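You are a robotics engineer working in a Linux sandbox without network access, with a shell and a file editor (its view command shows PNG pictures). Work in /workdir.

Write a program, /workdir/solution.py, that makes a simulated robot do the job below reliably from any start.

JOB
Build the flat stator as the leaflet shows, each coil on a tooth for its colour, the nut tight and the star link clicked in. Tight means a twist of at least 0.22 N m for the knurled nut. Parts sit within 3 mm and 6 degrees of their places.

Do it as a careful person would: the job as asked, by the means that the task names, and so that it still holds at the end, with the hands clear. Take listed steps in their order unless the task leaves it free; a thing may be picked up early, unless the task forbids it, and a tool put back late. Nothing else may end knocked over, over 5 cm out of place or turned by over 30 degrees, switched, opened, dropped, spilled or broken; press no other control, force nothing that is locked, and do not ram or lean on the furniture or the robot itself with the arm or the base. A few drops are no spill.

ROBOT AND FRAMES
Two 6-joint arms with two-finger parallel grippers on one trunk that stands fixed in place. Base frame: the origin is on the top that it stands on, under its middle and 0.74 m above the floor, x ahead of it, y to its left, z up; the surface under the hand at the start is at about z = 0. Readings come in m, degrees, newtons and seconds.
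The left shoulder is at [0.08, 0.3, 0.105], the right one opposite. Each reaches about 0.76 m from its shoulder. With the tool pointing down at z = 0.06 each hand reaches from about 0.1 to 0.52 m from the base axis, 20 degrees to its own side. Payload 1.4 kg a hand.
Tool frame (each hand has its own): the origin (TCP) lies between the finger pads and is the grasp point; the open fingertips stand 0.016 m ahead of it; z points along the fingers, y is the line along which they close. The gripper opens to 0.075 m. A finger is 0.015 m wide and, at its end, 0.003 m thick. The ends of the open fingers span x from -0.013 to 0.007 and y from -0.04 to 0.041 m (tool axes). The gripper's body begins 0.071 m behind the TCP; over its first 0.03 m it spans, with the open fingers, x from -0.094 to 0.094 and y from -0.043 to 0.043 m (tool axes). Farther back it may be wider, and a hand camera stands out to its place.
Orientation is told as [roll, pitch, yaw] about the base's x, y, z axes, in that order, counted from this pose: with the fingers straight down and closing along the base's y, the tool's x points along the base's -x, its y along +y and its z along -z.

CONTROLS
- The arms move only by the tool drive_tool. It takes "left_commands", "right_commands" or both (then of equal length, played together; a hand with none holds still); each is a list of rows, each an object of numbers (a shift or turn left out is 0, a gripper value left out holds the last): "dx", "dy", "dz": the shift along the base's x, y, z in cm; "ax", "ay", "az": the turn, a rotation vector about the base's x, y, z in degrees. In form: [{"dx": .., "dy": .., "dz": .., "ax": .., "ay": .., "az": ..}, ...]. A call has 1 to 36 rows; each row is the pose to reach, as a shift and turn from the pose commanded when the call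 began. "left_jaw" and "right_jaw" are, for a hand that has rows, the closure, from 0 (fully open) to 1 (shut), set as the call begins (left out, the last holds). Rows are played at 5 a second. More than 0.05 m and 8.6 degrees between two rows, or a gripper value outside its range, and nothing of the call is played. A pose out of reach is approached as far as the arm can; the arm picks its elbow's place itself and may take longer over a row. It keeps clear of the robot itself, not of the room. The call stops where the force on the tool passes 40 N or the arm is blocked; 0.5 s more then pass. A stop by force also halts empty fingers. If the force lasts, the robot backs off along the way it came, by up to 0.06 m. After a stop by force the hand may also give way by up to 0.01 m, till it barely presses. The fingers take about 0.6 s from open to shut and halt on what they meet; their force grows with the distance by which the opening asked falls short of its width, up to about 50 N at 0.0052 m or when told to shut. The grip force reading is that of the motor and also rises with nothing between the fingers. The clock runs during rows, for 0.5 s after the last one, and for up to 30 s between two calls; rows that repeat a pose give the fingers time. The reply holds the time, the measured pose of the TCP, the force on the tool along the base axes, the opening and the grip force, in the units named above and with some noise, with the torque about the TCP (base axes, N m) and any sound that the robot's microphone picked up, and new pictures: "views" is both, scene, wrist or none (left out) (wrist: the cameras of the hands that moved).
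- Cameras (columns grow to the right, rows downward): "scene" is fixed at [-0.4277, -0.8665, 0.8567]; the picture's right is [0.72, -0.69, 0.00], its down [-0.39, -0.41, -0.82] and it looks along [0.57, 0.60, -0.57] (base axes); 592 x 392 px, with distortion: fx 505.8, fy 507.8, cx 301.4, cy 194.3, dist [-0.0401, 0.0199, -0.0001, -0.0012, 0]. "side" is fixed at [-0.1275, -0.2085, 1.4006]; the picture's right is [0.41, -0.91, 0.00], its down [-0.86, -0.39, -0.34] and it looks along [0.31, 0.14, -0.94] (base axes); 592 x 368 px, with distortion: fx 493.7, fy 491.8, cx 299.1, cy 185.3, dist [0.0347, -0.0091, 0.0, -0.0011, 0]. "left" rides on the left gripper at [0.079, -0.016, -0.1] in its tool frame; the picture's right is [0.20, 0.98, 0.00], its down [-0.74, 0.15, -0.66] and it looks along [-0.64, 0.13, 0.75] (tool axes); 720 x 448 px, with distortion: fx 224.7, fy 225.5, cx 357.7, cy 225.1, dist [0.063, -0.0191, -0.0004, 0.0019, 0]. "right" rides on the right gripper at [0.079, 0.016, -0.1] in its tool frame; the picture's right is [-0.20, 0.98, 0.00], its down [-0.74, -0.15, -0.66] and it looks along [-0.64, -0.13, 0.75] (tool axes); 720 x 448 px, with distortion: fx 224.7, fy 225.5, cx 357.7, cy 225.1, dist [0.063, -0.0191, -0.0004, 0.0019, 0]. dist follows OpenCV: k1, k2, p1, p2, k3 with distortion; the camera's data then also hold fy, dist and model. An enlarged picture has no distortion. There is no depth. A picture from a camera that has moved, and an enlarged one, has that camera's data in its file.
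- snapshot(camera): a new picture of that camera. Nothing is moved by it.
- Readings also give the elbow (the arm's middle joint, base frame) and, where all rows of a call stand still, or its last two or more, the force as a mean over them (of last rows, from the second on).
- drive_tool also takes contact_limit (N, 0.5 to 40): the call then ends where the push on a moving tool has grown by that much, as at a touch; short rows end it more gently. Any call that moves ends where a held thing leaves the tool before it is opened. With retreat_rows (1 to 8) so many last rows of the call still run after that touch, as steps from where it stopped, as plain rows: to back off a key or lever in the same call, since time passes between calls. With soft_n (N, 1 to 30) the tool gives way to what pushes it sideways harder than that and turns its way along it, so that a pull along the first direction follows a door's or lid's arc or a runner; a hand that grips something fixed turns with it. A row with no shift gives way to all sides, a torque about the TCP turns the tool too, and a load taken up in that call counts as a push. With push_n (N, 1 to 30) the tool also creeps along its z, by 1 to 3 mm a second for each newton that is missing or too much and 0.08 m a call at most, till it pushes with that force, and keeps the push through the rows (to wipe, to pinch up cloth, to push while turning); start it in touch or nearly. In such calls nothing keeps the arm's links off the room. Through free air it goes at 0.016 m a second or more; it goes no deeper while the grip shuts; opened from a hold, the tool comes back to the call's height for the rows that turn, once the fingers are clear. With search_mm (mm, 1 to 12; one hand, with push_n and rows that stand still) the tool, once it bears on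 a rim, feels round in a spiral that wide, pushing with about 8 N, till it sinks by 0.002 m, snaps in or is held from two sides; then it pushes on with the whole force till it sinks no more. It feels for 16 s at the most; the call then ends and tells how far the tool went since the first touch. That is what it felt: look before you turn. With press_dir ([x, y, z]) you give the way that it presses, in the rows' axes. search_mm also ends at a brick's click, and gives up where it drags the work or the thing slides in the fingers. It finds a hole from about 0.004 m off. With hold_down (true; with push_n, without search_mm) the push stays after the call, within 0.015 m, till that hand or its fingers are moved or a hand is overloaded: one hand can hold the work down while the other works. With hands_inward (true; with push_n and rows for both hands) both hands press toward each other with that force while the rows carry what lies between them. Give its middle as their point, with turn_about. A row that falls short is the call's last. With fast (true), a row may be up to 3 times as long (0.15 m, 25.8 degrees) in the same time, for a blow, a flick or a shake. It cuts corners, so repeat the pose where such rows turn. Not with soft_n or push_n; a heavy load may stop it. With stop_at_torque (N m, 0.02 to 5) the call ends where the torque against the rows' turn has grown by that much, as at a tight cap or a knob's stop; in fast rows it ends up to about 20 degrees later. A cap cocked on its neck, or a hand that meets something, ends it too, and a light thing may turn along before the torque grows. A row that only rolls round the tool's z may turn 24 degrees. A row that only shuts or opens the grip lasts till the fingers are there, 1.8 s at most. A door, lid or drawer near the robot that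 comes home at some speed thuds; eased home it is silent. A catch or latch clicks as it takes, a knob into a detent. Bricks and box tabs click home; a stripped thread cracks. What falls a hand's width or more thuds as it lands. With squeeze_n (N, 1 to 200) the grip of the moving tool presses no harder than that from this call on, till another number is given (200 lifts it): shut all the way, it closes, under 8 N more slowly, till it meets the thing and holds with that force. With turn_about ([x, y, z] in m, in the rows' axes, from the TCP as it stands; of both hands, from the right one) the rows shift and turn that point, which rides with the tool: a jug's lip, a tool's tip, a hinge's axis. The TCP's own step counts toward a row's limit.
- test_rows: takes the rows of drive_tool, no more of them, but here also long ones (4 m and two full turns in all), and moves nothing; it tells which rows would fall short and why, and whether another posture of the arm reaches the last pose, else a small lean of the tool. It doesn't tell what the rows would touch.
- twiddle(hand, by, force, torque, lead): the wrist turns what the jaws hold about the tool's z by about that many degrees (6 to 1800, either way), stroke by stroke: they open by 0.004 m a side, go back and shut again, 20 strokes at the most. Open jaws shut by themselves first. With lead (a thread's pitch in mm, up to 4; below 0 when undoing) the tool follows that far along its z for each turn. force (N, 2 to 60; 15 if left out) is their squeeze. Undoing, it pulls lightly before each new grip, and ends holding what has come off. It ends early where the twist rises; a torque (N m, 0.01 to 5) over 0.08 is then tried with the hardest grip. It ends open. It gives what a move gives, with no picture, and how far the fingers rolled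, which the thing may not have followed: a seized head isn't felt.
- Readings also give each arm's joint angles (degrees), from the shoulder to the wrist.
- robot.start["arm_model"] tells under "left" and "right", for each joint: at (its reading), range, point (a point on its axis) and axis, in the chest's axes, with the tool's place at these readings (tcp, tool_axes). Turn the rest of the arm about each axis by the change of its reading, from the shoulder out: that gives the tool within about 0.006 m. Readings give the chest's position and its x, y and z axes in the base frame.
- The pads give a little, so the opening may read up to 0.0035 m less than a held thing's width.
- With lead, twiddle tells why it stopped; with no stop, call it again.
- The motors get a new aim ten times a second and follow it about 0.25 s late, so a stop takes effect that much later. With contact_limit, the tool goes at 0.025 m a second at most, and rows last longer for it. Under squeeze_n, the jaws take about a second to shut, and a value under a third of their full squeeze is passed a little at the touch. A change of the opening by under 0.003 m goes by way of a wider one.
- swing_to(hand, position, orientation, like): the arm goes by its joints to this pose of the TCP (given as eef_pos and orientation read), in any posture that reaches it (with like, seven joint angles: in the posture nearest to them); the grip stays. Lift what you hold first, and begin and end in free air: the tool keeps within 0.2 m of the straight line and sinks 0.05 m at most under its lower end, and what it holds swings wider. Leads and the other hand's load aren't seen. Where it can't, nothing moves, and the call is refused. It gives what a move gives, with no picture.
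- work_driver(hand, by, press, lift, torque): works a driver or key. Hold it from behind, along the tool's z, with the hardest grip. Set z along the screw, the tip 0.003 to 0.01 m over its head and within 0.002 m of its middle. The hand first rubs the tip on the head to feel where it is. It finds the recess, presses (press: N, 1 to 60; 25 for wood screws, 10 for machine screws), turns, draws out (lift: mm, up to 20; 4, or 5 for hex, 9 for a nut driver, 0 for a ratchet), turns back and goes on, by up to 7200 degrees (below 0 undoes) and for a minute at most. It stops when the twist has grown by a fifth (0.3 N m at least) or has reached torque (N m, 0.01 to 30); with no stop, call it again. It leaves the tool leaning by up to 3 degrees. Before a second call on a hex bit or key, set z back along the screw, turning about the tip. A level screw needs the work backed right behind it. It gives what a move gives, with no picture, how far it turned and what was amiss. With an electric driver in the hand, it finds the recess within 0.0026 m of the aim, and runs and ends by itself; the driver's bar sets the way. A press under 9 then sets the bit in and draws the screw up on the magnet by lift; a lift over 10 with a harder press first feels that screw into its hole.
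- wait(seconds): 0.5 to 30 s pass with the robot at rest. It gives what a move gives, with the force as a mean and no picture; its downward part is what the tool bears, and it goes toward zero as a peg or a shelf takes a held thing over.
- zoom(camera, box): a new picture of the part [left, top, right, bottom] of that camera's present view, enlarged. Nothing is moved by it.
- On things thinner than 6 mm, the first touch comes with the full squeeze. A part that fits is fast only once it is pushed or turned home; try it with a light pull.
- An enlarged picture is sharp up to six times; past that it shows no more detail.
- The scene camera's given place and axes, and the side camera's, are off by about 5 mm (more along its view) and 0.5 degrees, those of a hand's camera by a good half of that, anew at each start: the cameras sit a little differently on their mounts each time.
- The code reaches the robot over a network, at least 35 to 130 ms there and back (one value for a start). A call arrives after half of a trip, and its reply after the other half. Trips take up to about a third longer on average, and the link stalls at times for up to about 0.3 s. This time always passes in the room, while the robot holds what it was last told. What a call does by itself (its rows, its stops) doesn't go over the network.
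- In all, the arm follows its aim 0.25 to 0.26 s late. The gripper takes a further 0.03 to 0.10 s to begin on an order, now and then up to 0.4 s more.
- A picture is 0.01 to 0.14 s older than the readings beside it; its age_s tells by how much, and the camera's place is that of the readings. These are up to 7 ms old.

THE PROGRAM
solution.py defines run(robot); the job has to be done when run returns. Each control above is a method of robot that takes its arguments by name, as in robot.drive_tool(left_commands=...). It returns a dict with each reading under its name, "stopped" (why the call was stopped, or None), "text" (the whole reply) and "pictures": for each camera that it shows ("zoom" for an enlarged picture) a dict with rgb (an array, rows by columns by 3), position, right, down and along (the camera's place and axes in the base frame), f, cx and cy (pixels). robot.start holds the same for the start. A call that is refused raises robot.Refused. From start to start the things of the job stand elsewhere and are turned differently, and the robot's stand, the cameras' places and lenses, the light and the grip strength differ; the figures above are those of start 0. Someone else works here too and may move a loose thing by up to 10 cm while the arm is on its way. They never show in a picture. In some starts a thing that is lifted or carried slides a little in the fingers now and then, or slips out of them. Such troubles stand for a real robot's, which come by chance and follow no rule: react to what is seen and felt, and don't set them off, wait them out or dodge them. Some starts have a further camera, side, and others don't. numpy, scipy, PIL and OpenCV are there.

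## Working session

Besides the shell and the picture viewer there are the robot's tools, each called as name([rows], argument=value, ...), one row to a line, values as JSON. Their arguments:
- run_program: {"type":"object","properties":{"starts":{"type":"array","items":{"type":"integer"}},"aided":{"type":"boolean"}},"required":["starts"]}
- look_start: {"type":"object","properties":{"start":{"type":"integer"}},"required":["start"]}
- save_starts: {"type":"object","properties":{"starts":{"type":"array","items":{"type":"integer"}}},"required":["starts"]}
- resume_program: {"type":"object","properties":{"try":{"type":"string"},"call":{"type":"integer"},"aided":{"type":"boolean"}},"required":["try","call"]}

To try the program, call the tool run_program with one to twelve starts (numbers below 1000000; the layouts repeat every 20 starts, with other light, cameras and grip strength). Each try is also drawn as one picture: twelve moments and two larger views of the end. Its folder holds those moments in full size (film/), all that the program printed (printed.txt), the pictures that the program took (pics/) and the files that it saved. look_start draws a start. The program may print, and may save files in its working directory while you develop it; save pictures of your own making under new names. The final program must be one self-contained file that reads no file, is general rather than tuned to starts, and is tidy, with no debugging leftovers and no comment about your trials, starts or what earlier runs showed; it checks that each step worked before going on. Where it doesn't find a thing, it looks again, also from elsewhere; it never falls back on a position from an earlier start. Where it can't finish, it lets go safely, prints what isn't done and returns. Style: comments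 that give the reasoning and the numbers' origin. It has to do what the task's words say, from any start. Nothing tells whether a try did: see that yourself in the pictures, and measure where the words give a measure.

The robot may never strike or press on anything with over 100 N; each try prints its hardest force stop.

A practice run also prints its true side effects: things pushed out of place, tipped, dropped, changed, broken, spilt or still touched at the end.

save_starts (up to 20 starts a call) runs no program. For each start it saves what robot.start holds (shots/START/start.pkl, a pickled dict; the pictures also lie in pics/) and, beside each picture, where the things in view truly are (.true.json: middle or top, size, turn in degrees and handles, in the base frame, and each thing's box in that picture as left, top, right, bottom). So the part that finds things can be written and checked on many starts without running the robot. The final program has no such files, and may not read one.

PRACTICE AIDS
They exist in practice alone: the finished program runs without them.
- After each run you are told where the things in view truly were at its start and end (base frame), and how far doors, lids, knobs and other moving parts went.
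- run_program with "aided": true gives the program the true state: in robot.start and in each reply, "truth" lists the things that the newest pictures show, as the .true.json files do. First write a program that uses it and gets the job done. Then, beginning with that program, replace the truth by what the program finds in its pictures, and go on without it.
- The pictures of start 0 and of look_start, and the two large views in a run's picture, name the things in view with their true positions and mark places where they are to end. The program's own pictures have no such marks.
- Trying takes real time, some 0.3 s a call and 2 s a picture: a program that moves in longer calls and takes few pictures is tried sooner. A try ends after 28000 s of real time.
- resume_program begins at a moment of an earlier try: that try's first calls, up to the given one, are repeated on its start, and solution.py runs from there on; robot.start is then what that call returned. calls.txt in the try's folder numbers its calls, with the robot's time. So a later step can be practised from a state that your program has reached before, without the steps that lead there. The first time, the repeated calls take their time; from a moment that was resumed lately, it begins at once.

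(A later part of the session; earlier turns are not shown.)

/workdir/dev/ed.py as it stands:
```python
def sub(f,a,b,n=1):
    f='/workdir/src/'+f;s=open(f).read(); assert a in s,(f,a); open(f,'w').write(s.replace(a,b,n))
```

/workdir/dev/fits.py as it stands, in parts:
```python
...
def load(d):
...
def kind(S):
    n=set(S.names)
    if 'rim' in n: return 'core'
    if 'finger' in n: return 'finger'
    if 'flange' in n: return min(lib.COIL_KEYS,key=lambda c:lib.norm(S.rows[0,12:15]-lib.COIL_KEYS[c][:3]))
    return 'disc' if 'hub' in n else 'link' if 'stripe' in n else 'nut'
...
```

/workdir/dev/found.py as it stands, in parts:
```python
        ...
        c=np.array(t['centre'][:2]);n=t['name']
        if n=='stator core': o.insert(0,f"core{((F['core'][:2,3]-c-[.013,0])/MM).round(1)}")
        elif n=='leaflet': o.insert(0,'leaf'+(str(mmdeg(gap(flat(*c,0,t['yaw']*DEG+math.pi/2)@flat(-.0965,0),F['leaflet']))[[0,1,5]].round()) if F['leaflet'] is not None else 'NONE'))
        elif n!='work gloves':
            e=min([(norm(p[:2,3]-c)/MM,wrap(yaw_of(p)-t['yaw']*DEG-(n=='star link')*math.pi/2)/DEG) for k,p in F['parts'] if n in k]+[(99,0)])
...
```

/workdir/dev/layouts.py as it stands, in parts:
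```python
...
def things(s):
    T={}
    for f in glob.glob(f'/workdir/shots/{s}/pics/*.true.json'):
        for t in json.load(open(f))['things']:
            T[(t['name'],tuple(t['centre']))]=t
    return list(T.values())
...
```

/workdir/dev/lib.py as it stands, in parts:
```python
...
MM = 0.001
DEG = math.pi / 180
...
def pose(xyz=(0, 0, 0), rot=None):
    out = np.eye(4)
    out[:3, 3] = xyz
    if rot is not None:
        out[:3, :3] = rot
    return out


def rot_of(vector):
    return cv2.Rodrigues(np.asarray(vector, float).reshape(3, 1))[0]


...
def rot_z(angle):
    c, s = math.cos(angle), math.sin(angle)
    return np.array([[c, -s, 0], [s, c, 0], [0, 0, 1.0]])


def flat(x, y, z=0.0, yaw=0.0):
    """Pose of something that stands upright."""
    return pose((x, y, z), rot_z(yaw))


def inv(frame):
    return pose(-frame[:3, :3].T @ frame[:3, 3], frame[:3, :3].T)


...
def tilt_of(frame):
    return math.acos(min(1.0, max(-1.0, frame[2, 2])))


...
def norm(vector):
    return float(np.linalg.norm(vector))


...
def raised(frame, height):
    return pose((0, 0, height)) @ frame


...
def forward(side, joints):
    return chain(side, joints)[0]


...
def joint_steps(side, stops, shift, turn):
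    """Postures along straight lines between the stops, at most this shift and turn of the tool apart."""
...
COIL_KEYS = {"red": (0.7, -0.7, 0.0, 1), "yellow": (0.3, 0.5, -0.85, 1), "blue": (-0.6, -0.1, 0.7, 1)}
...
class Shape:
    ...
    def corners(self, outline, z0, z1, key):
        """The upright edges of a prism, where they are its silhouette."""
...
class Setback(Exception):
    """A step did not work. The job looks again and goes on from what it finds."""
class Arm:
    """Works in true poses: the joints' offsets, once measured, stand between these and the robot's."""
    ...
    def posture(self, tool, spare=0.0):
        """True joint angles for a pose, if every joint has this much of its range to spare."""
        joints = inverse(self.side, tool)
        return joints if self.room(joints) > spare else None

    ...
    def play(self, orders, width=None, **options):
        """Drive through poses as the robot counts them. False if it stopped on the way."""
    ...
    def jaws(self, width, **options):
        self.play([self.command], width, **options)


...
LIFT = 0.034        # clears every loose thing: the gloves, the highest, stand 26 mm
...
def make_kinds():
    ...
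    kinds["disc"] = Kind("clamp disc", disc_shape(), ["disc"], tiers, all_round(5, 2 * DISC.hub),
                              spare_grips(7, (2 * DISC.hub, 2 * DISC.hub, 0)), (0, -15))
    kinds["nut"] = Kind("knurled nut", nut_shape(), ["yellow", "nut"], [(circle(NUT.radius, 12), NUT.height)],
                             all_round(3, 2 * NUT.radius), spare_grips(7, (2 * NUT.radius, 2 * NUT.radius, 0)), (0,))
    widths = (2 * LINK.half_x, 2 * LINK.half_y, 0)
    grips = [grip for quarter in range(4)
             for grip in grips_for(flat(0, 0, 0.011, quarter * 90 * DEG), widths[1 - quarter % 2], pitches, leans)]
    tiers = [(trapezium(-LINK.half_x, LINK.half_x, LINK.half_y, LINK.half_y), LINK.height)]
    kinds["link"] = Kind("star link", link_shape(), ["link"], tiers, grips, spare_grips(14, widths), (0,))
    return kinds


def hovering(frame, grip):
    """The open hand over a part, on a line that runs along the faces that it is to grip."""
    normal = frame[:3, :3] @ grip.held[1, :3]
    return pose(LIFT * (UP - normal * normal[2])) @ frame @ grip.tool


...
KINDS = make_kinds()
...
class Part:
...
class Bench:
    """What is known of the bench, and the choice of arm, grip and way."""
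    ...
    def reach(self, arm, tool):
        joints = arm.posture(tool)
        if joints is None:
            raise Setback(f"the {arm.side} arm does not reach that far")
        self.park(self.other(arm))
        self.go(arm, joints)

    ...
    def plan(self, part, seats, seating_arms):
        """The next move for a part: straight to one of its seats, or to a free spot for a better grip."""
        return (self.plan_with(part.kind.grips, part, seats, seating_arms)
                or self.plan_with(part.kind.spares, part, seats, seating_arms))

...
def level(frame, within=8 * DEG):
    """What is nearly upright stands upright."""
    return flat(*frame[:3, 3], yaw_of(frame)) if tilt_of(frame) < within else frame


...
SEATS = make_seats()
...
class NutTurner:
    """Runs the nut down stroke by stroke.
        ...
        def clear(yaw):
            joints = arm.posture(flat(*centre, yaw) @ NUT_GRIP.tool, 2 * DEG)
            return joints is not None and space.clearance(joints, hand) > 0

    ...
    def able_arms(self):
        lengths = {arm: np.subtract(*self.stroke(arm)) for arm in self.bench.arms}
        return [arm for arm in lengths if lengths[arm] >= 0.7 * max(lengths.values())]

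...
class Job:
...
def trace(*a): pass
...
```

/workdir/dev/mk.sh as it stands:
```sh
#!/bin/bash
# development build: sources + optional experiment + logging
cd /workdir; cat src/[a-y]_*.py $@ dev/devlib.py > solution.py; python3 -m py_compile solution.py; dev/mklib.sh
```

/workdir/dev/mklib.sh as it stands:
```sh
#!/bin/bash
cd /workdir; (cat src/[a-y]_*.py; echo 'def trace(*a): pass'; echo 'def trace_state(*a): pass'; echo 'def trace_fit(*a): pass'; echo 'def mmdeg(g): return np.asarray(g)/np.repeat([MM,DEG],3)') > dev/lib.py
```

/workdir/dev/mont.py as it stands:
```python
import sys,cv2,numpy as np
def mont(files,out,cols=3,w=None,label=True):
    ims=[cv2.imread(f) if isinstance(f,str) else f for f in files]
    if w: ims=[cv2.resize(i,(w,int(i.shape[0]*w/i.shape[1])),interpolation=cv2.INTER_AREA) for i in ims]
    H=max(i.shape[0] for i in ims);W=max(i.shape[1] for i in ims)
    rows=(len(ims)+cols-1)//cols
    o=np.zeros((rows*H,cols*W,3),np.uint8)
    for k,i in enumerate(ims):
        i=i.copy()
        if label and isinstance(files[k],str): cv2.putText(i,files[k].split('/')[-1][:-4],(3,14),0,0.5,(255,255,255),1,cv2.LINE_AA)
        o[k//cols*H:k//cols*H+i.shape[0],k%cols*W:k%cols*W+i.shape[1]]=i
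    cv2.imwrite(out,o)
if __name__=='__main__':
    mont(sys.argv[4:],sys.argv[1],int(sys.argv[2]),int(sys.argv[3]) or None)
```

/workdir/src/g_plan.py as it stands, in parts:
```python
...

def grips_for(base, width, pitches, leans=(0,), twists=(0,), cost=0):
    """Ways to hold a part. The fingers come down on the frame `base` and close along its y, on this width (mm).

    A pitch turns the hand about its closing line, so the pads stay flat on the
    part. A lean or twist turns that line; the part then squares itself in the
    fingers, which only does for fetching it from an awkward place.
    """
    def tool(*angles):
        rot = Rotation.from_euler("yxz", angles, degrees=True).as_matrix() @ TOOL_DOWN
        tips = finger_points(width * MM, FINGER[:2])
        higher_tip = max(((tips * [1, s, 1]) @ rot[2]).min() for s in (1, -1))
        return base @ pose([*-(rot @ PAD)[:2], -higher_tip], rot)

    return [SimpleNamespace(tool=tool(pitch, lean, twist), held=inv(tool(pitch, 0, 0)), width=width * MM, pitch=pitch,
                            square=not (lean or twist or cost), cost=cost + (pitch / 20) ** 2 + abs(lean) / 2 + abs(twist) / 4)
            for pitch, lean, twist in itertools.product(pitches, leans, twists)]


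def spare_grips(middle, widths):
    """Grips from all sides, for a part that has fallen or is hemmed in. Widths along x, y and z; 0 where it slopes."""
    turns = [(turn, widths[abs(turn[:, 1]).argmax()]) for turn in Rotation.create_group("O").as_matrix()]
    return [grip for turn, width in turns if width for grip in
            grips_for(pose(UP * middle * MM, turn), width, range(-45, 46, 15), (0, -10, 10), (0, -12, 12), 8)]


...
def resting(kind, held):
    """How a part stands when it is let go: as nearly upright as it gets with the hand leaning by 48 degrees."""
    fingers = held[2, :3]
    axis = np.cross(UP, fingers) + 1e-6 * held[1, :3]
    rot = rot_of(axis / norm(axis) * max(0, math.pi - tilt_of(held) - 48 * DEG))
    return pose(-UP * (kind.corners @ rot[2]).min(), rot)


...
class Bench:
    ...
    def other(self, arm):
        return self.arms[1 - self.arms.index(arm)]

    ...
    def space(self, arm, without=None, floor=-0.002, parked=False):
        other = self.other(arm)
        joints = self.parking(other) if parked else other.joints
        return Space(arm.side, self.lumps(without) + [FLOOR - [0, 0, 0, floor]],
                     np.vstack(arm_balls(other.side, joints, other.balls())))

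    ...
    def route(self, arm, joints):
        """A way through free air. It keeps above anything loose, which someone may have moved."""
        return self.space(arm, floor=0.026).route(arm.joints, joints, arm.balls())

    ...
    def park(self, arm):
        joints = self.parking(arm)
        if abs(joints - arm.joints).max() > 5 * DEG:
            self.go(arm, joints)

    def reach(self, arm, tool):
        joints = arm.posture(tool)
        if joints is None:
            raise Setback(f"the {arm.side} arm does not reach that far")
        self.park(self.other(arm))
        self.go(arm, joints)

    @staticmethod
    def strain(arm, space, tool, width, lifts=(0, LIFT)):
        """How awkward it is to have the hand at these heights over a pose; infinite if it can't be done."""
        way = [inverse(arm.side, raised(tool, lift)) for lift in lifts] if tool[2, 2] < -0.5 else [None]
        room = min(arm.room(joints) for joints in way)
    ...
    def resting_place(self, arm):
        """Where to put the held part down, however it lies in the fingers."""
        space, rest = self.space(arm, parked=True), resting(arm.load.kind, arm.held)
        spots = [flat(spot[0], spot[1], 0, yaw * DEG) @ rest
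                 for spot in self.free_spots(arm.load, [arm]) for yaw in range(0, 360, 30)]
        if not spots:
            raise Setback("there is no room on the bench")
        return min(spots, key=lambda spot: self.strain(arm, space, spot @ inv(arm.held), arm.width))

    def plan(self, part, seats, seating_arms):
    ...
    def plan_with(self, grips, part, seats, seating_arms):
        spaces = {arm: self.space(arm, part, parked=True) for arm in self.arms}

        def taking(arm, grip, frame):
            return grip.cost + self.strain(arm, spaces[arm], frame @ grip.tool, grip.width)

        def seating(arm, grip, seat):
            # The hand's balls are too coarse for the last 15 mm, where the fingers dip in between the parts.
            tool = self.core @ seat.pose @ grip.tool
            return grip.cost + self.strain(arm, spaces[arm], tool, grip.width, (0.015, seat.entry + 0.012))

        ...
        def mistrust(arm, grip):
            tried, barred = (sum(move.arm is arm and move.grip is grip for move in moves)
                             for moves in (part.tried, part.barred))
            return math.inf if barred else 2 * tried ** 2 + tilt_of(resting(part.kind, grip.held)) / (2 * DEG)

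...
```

View /workdir/dev/m.png

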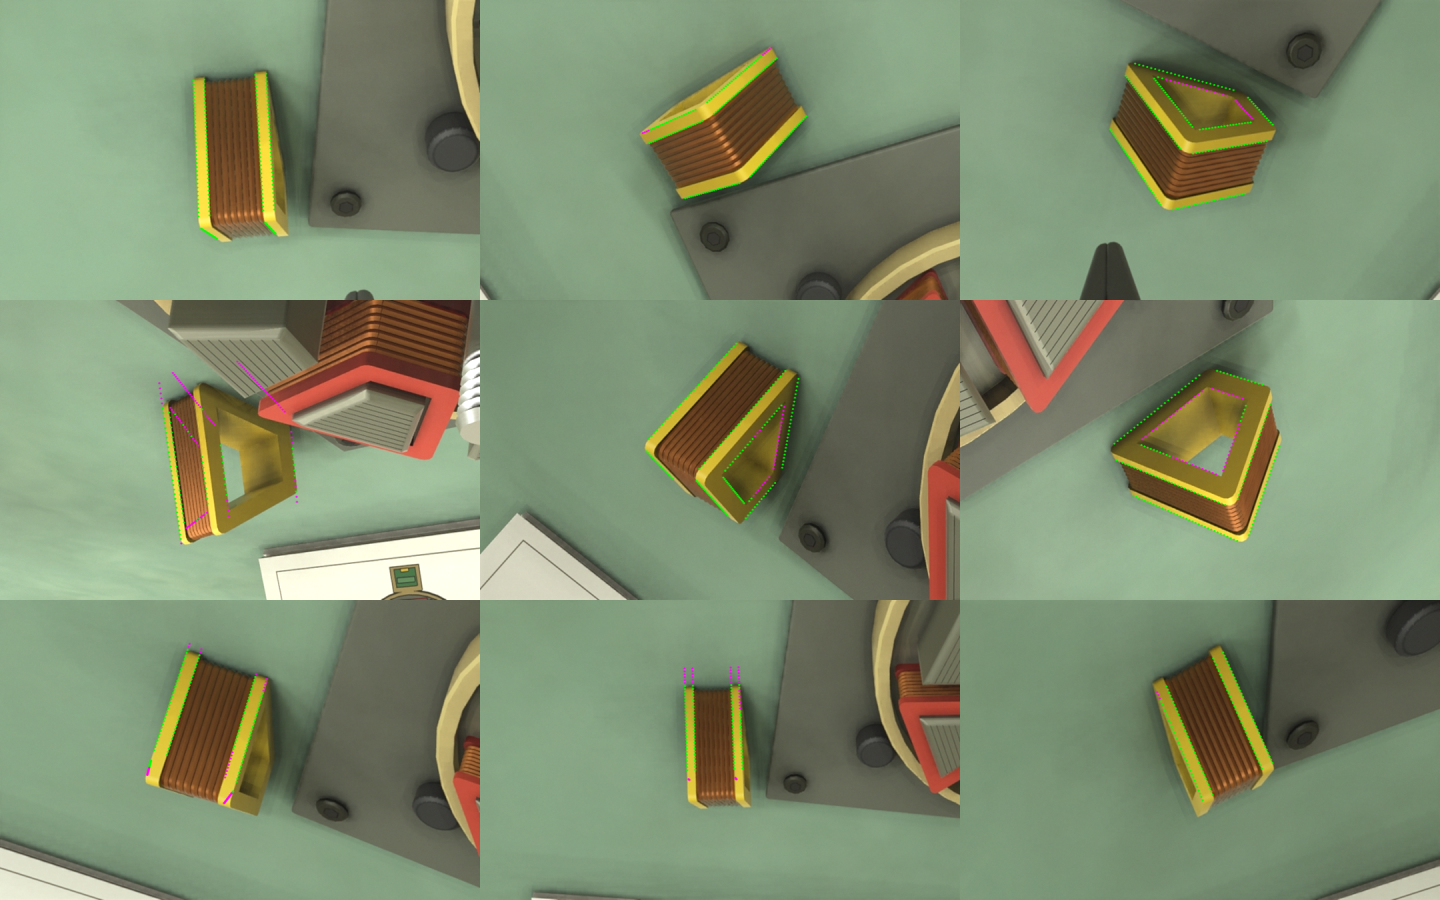

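```bash
cd /workdir/dev && cat > fake.py <<'E'
from util import *;from lib import *;from layouts import things
import time
class Fake:
    start=pickle.load(open('../shots/0/start.pkl','rb'))
def put(arm,q): arm.angles=q;arm.reading=forward(arm.side,q)
LEN=[]
def trav(s,stops): LEN.append(len(stops));put(s,stops[-1])
Arm.travel=trav
def bench(s):
    rng=np.random.default_rng(s);B=Bench([Arm(Fake,'left'),Arm(Fake,'right')]);cols=list(rng.permutation(list(COIL_KEYS)*3));LEN.clear()
    for t in things(s%20):
        c=t['centre'];n=t['name'];y=t['yaw']*DEG+(rng.uniform(0,7) if s>=20 else 0)+(n=='star link')*math.pi/2
        if n=='stator core': B.core=flat(c[0]+.013,c[1])
        elif n=='leaflet': B.leaflet=flat(c[0],c[1],0,t['yaw']*DEG+math.pi/2)@flat(-.0965,0)
        elif n!='work gloves': B.parts.append(Part(KINDS[cols.pop() if n=='coil' else n.split()[1]],flat(c[0],c[1],0,y)))
    return B
def say(m): return '--' if m is None else (m.arm.side[0].upper() if m.seat else m.arm.side[0]+'>')+(f'({m.grip.pitch},{m.grip.width*1000:.0f})' if abs(m.grip.pitch)>20 or not m.grip.square else '')+(f't{tilt_of(m.spot)/DEG:.0f}:' if m.spot is not None and tilt_of(m.spot)>.01 else '')+f'{m.cost:.0f}'
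def do(B,p,m):
    a=m.arm;F=B.core@m.seat.pose if m.seat else m.spot;r=''
    try:
        a.width=m.grip.width+.012;B.reach(a,hovering(p.pose,m.grip));a.width=m.grip.width;a.load=p;a.held=m.grip.held
        B.reach(a,raised(F@inv(a.held),m.seat.entry+.012 if m.seat else LIFT))
    except Setback as e: r=f' FAIL {e} {p.pose[:2,3]} {a.load is not None}'
    p.pose=level(F,50*DEG);a.load=None;return say(m)+r
E
cat > plan0.py <<'E'
from fake import *
for s in map(int,sys.argv[1:]):
    t0=time.time();B=bench(s);out=[]
    for k in KINDS:
        seats=SEATS[k];todo=[p for p in B.parts if p.kind is KINDS[k]];n=0;arms=NutTurner(B,None,None).able_arms() if k=='nut' else B.arms
        while todo and n<10:
            n+=1;M=[(B.plan(p,seats,arms),p) for p in todo];M=[m for m in M if m[0]]
            if not M: out.append(f'NOPLAN {k} {[p.pose[:2,3] for p in todo]}');break
            m,p=min(M,key=lambda m:m[0].cost);out.append(do(B,p,m))
            if m.seat: todo.remove(p);seats=[x for x in seats if x is not m.seat]
    print(s,' '.join(out),f'{time.time()-t0:.0f}s',np.bincount(LEN)[2:],flush=True)
E
cat > plan1.py <<'E'
from fake import *
B=bench(8);p=min(B.parts,key=lambda p:norm(p.pose[:2,3]-[.15,-.26]));t=time.time();o=[]
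for yaw in range(0,360,20):
    p.pose=flat(.14,-.26,0,yaw*DEG);o.append(say(B.plan(p,SEATS['blue'],B.arms)))
print(*o,round(time.time()-t))
rng=np.random.default_rng(1)
for k,rots in (('red',[rot_of([0,90*DEG,0]),rot_of([0,-90*DEG,0]),rot_of([90*DEG,0,0])@rot_z(20*DEG)]),('link',[rot_of([0,90*DEG,0]),rot_of([90*DEG,0,0]),rot_of([180*DEG,0,0])])):
  for R in rots:
    o=[];t=time.time()
    for s in range(8):
        B=bench(s);p=[p for p in B.parts if p.kind is KINDS[k]][0]
        p.pose=flat(*p.pose[:2,3],-(p.kind.corners@R[2]).min(),rng.uniform(0,7))@pose(rot=R);w=[]
        for _ in range(4):
            m=B.plan(p,SEATS[k],B.arms);w.append(do(B,p,m) if m else '--')
            if not m or m.seat: break
        o.append(','.join(w))
    print(k,*o,round(time.time()-t))
E
(python3 plan0.py 0 1 2 3 6 8 14 18 21 22 26 28 34 38 > p0.txt 2>&1 &) ; python3 plan1.py; cat p0.txt
```

```text
r>(30,34)17 r>(-15,6)20 r>(-15,6)21 r>(30,34)11 r>(30,34)9 r>(30,34)14 r>(-15,6)22 r>(-15,6)21 r>(30,34)17 r>(30,34)17 r>(-7,6)30 r>(30,34)27 r>(30,34)11 r>(30,34)9 r>(30,34)14 r>(-15,6)24 r>(-7,6)27 r>(30,34)17 4
red r>(0,20)t42:35,R0 l>(-37,6)30,L0 r>(15,20)t42:37,L0 r>(0,20)t42:35,R0 l>(-37,6)29,R0 l>(-37,6)31,L0 l>(0,20)t42:35,L0 r>(0,20)t42:35,L0 6
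red r>(0,20)t42:35,R0 r>(45,20)t42:45,L0 l>(30,20)t42:37,L0 r>(0,20)t42:35,R0 l>(-15,20)t42:36,R0 r>(-15,20)t42:36,L0 l>(0,20)t42:35,L0 r>(0,20)t42:35,R0 5
red r>(30,34)t12:25,R0 l>(-15,34)t27:31,L0 r>(30,34)t12:27,L0 r>(15,34)t27:28,R0 l>(-45,34)21,L1 r>(0,20)t42:35,L0 l>(-45,34)20,L0 r>(15,34)t27:28,L0 7
link r>(45,26)20,L0 r>(-45,26)28,L0 r>(-45,26)22,L0 r>(-30,26)t12:22,R0 r>(30,26)t12:23,R0 r>(0,26)t42:35,L0 r>(-45,26)19,L0 r>(15,26)t27:29,L0 7
link r>(0,20)t42:43,L0 r>(-45,20)19,L0 r>(-45,20)20,L0 r>(30,20)t12:23,R0 r>(15,20)t27:29,R0 r>(-45,20)19,R0 r>(-45,20)20,L0 r>(30,20)t12:24,L0 7
link r>(-45,26)t87:63,l>(-45,26)21,R0 r>(45,20)t87:63,l>(30,20)t12:22,L0 r>(45,26)t87:64 FAIL no clear way for the right arm [ 0.37 -0.26] True,r>(30,26)t12:22,L0 r>(-45,20)t87:64,r>(30,20)t12:22,R0 r>(-45,20)t87:64,r>(30,20)t12:22,R0 r>(-45,20)t87:64,r>(-38,20)13,L0 r>(45,20)t87:63,l>(30,20)t12:22,L0 r>(-45,20)t87:64,r>(30,20)t12:22,L0 16
0 R0 R0 l>6 R0 R0 L0 l>6 R0 R0 L0 L2 L1 R2 R0 6s [20 11  4]
1 R0 L0 r>(30,34)10 L0 R0 L0 R2 L0 L0 r>7 L0 L0 r>8 L1 r>(-30,26)8 L0 9s [28 16  1  1]
2 R0 L0 r>6 L0 L0 R0 L1 R0 R0 l>7 L0 L0 R1 R0 7s [20 14  3]
3 R0 R0 l>6 R0 R0 l>6 R0 r>(30,34)12 R0 L1 R2 l>6 R0 R0 R1 R0 7s [20 20  1]
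6 L0 L0 l>(20,34)15 L0 L0 L0 l>11 L0 R0 R0 r>6 L0 L0 r>8 L1 R0 8s [13 22  3]
8 R0 l>6 R0 r>7 R0 R0 L1 l>6 R0 R0 R2 R4 l>6 R0 R1 R0 8s [15 22  2]
14 R0 R0 r>(-30,34)8 R0 R0 R0 R0 R0 R0 L1 l>6 R0 R2 R0 7s [12 17  2]
```

```bash
cd /workdir/dev && python3 - <<'E'
from ed import sub
sub('g_plan.py','twists=(0,), cost=0):','twists=(0,), cost=0, within=30):')
sub('g_plan.py','''    fingers, which only does for fetching it from an awkward place.
''','''    fingers, which only does for fetching it from an awkward place.
    The grips are for a part that stands `within` so many degrees of upright.
''')
sub('g_plan.py','''    return [SimpleNamespace(tool=tool(pitch, lean, twist), held=inv(tool(pitch, 0, 0)), width=width * MM, pitch=pitch,
                            square=not (lean or twist or cost), cost=cost + (pitch / 20) ** 2 + abs(lean) / 2 + abs(twist) / 4)
''','''    return [SimpleNamespace(tool=tool(pitch, lean, twist), held=inv(tool(pitch, 0, 0)), width=width * MM,
                            pitch=pitch, square=not (lean or twist or cost), within=within * DEG,
                            cost=cost + (pitch / 20) ** 2 + abs(lean) / 2 + abs(twist) / 4)
''')
sub('g_plan.py','(0, -12, 12), 8)]','(0, -12, 12), 8, 180)]')
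sub('g_plan.py','''        spaces = {arm: self.space(arm, part, parked=True) for arm in self.arms}
''','''        grips = [grip for grip in grips if tilt_of(part.pose) <= grip.within]
        spaces = {arm: self.space(arm, part, parked=True) for arm in self.arms}
''')
sub('g_plan.py','tilt_of(resting(part.kind, grip.held)) / (2 * DEG)','(tilt_of(resting(part.kind, grip.held)) / (7 * DEG)) ** 2')
sub('g_plan.py','''        if not spots:
            raise Setback("there is no room on the bench")
        return min(spots, key=lambda spot: self.strain(arm, space, spot @ inv(arm.held), arm.width))
''','''        self.park(self.other(arm))
        for spot in sorted(spots, key=lambda spot: self.strain(arm, space, spot @ inv(arm.held), arm.width))[:10]:
            above = arm.posture(raised(spot, LIFT) @ inv(arm.held))
            if above is not None and self.route(arm, above):
                return spot
        raise Setback("there is no room on the bench")
''')
E
cat p0.txt | tail -7
cat > ../exp/e12.py <<'E'


_travel=Arm.travel;_build=Job.build_in;_D={'armed':False}
def _drop_travel(s,stops):
    if s.load is None or not _D['armed']: return _travel(s,stops)
    _D['armed']=False;way=[]
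    for leg in zip(stops, stops[1:]): way += joint_steps(s.side, leg, 0.03, 8 * DEG)[1:] + [leg[1]]
    O=[forward(s.side,j-s.offsets) for j in way];k=int(_D['rng'].integers(0,len(O)-1))
    if k: s.play(O[:k])
    part=s.load;s.play(O[k:k+3],s.width+.008);s.load=None;s.jaws(0);s.load=part
    trace('NOTE test drop',part.kind.name,s.tool[:3,3]/MM)
    raise Setback('test drop')
def _b(s,name):
    _D.setdefault('rng',np.random.default_rng(int(abs(s.bench.core[0,3])*1e7)))
    if _D.get('n')!=(n:=sum(bool(p.seat) for p in s.bench.parts)):
        _D['n']=n;_D['armed']=_D['rng'].uniform()<(.3 if name in COIL_KEYS else .6)
    return _build(s,name)
Arm.travel=_drop_travel;Job.build_in=_b
E
./mk.sh
```

```text
6 L0 L0 l>(20,34)15 L0 L0 L0 l>11 L0 R0 R0 r>6 L0 L0 r>8 L1 R0 8s [13 22  3]
8 R0 l>6 R0 r>7 R0 R0 L1 l>6 R0 R0 R2 R4 l>6 R0 R1 R0 8s [15 22  2]
14 R0 R0 r>(-30,34)8 R0 R0 R0 R0 R0 R0 L1 l>6 R0 R2 R0 7s [12 17  2]
18 R0 R0 l>(30,34)14 R0 R0 L1 l>6 R0 R0 R0 L1 R0 R1 R0 3s [19 14  2]
21 L0 L0 L0 L0 R0 r>7 L1 R0 R0 l>7 L0 L0 r>8 L1 r>(-30,20)8 L0 6s [20 20  1]
22 L0 R0 r>(30,34)10 L0 L0 R0 l>(-15,6)15 L0 R0 R0 R0 L0 R1 R0 5s [18 16  2]
26 L0 l>(20,34)12 L0 l>(0,34)14 L0 R0 L1 L2 L0 R2 r>7 L0 L0 r>8 L1 R0 8s [18 20  2]
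```

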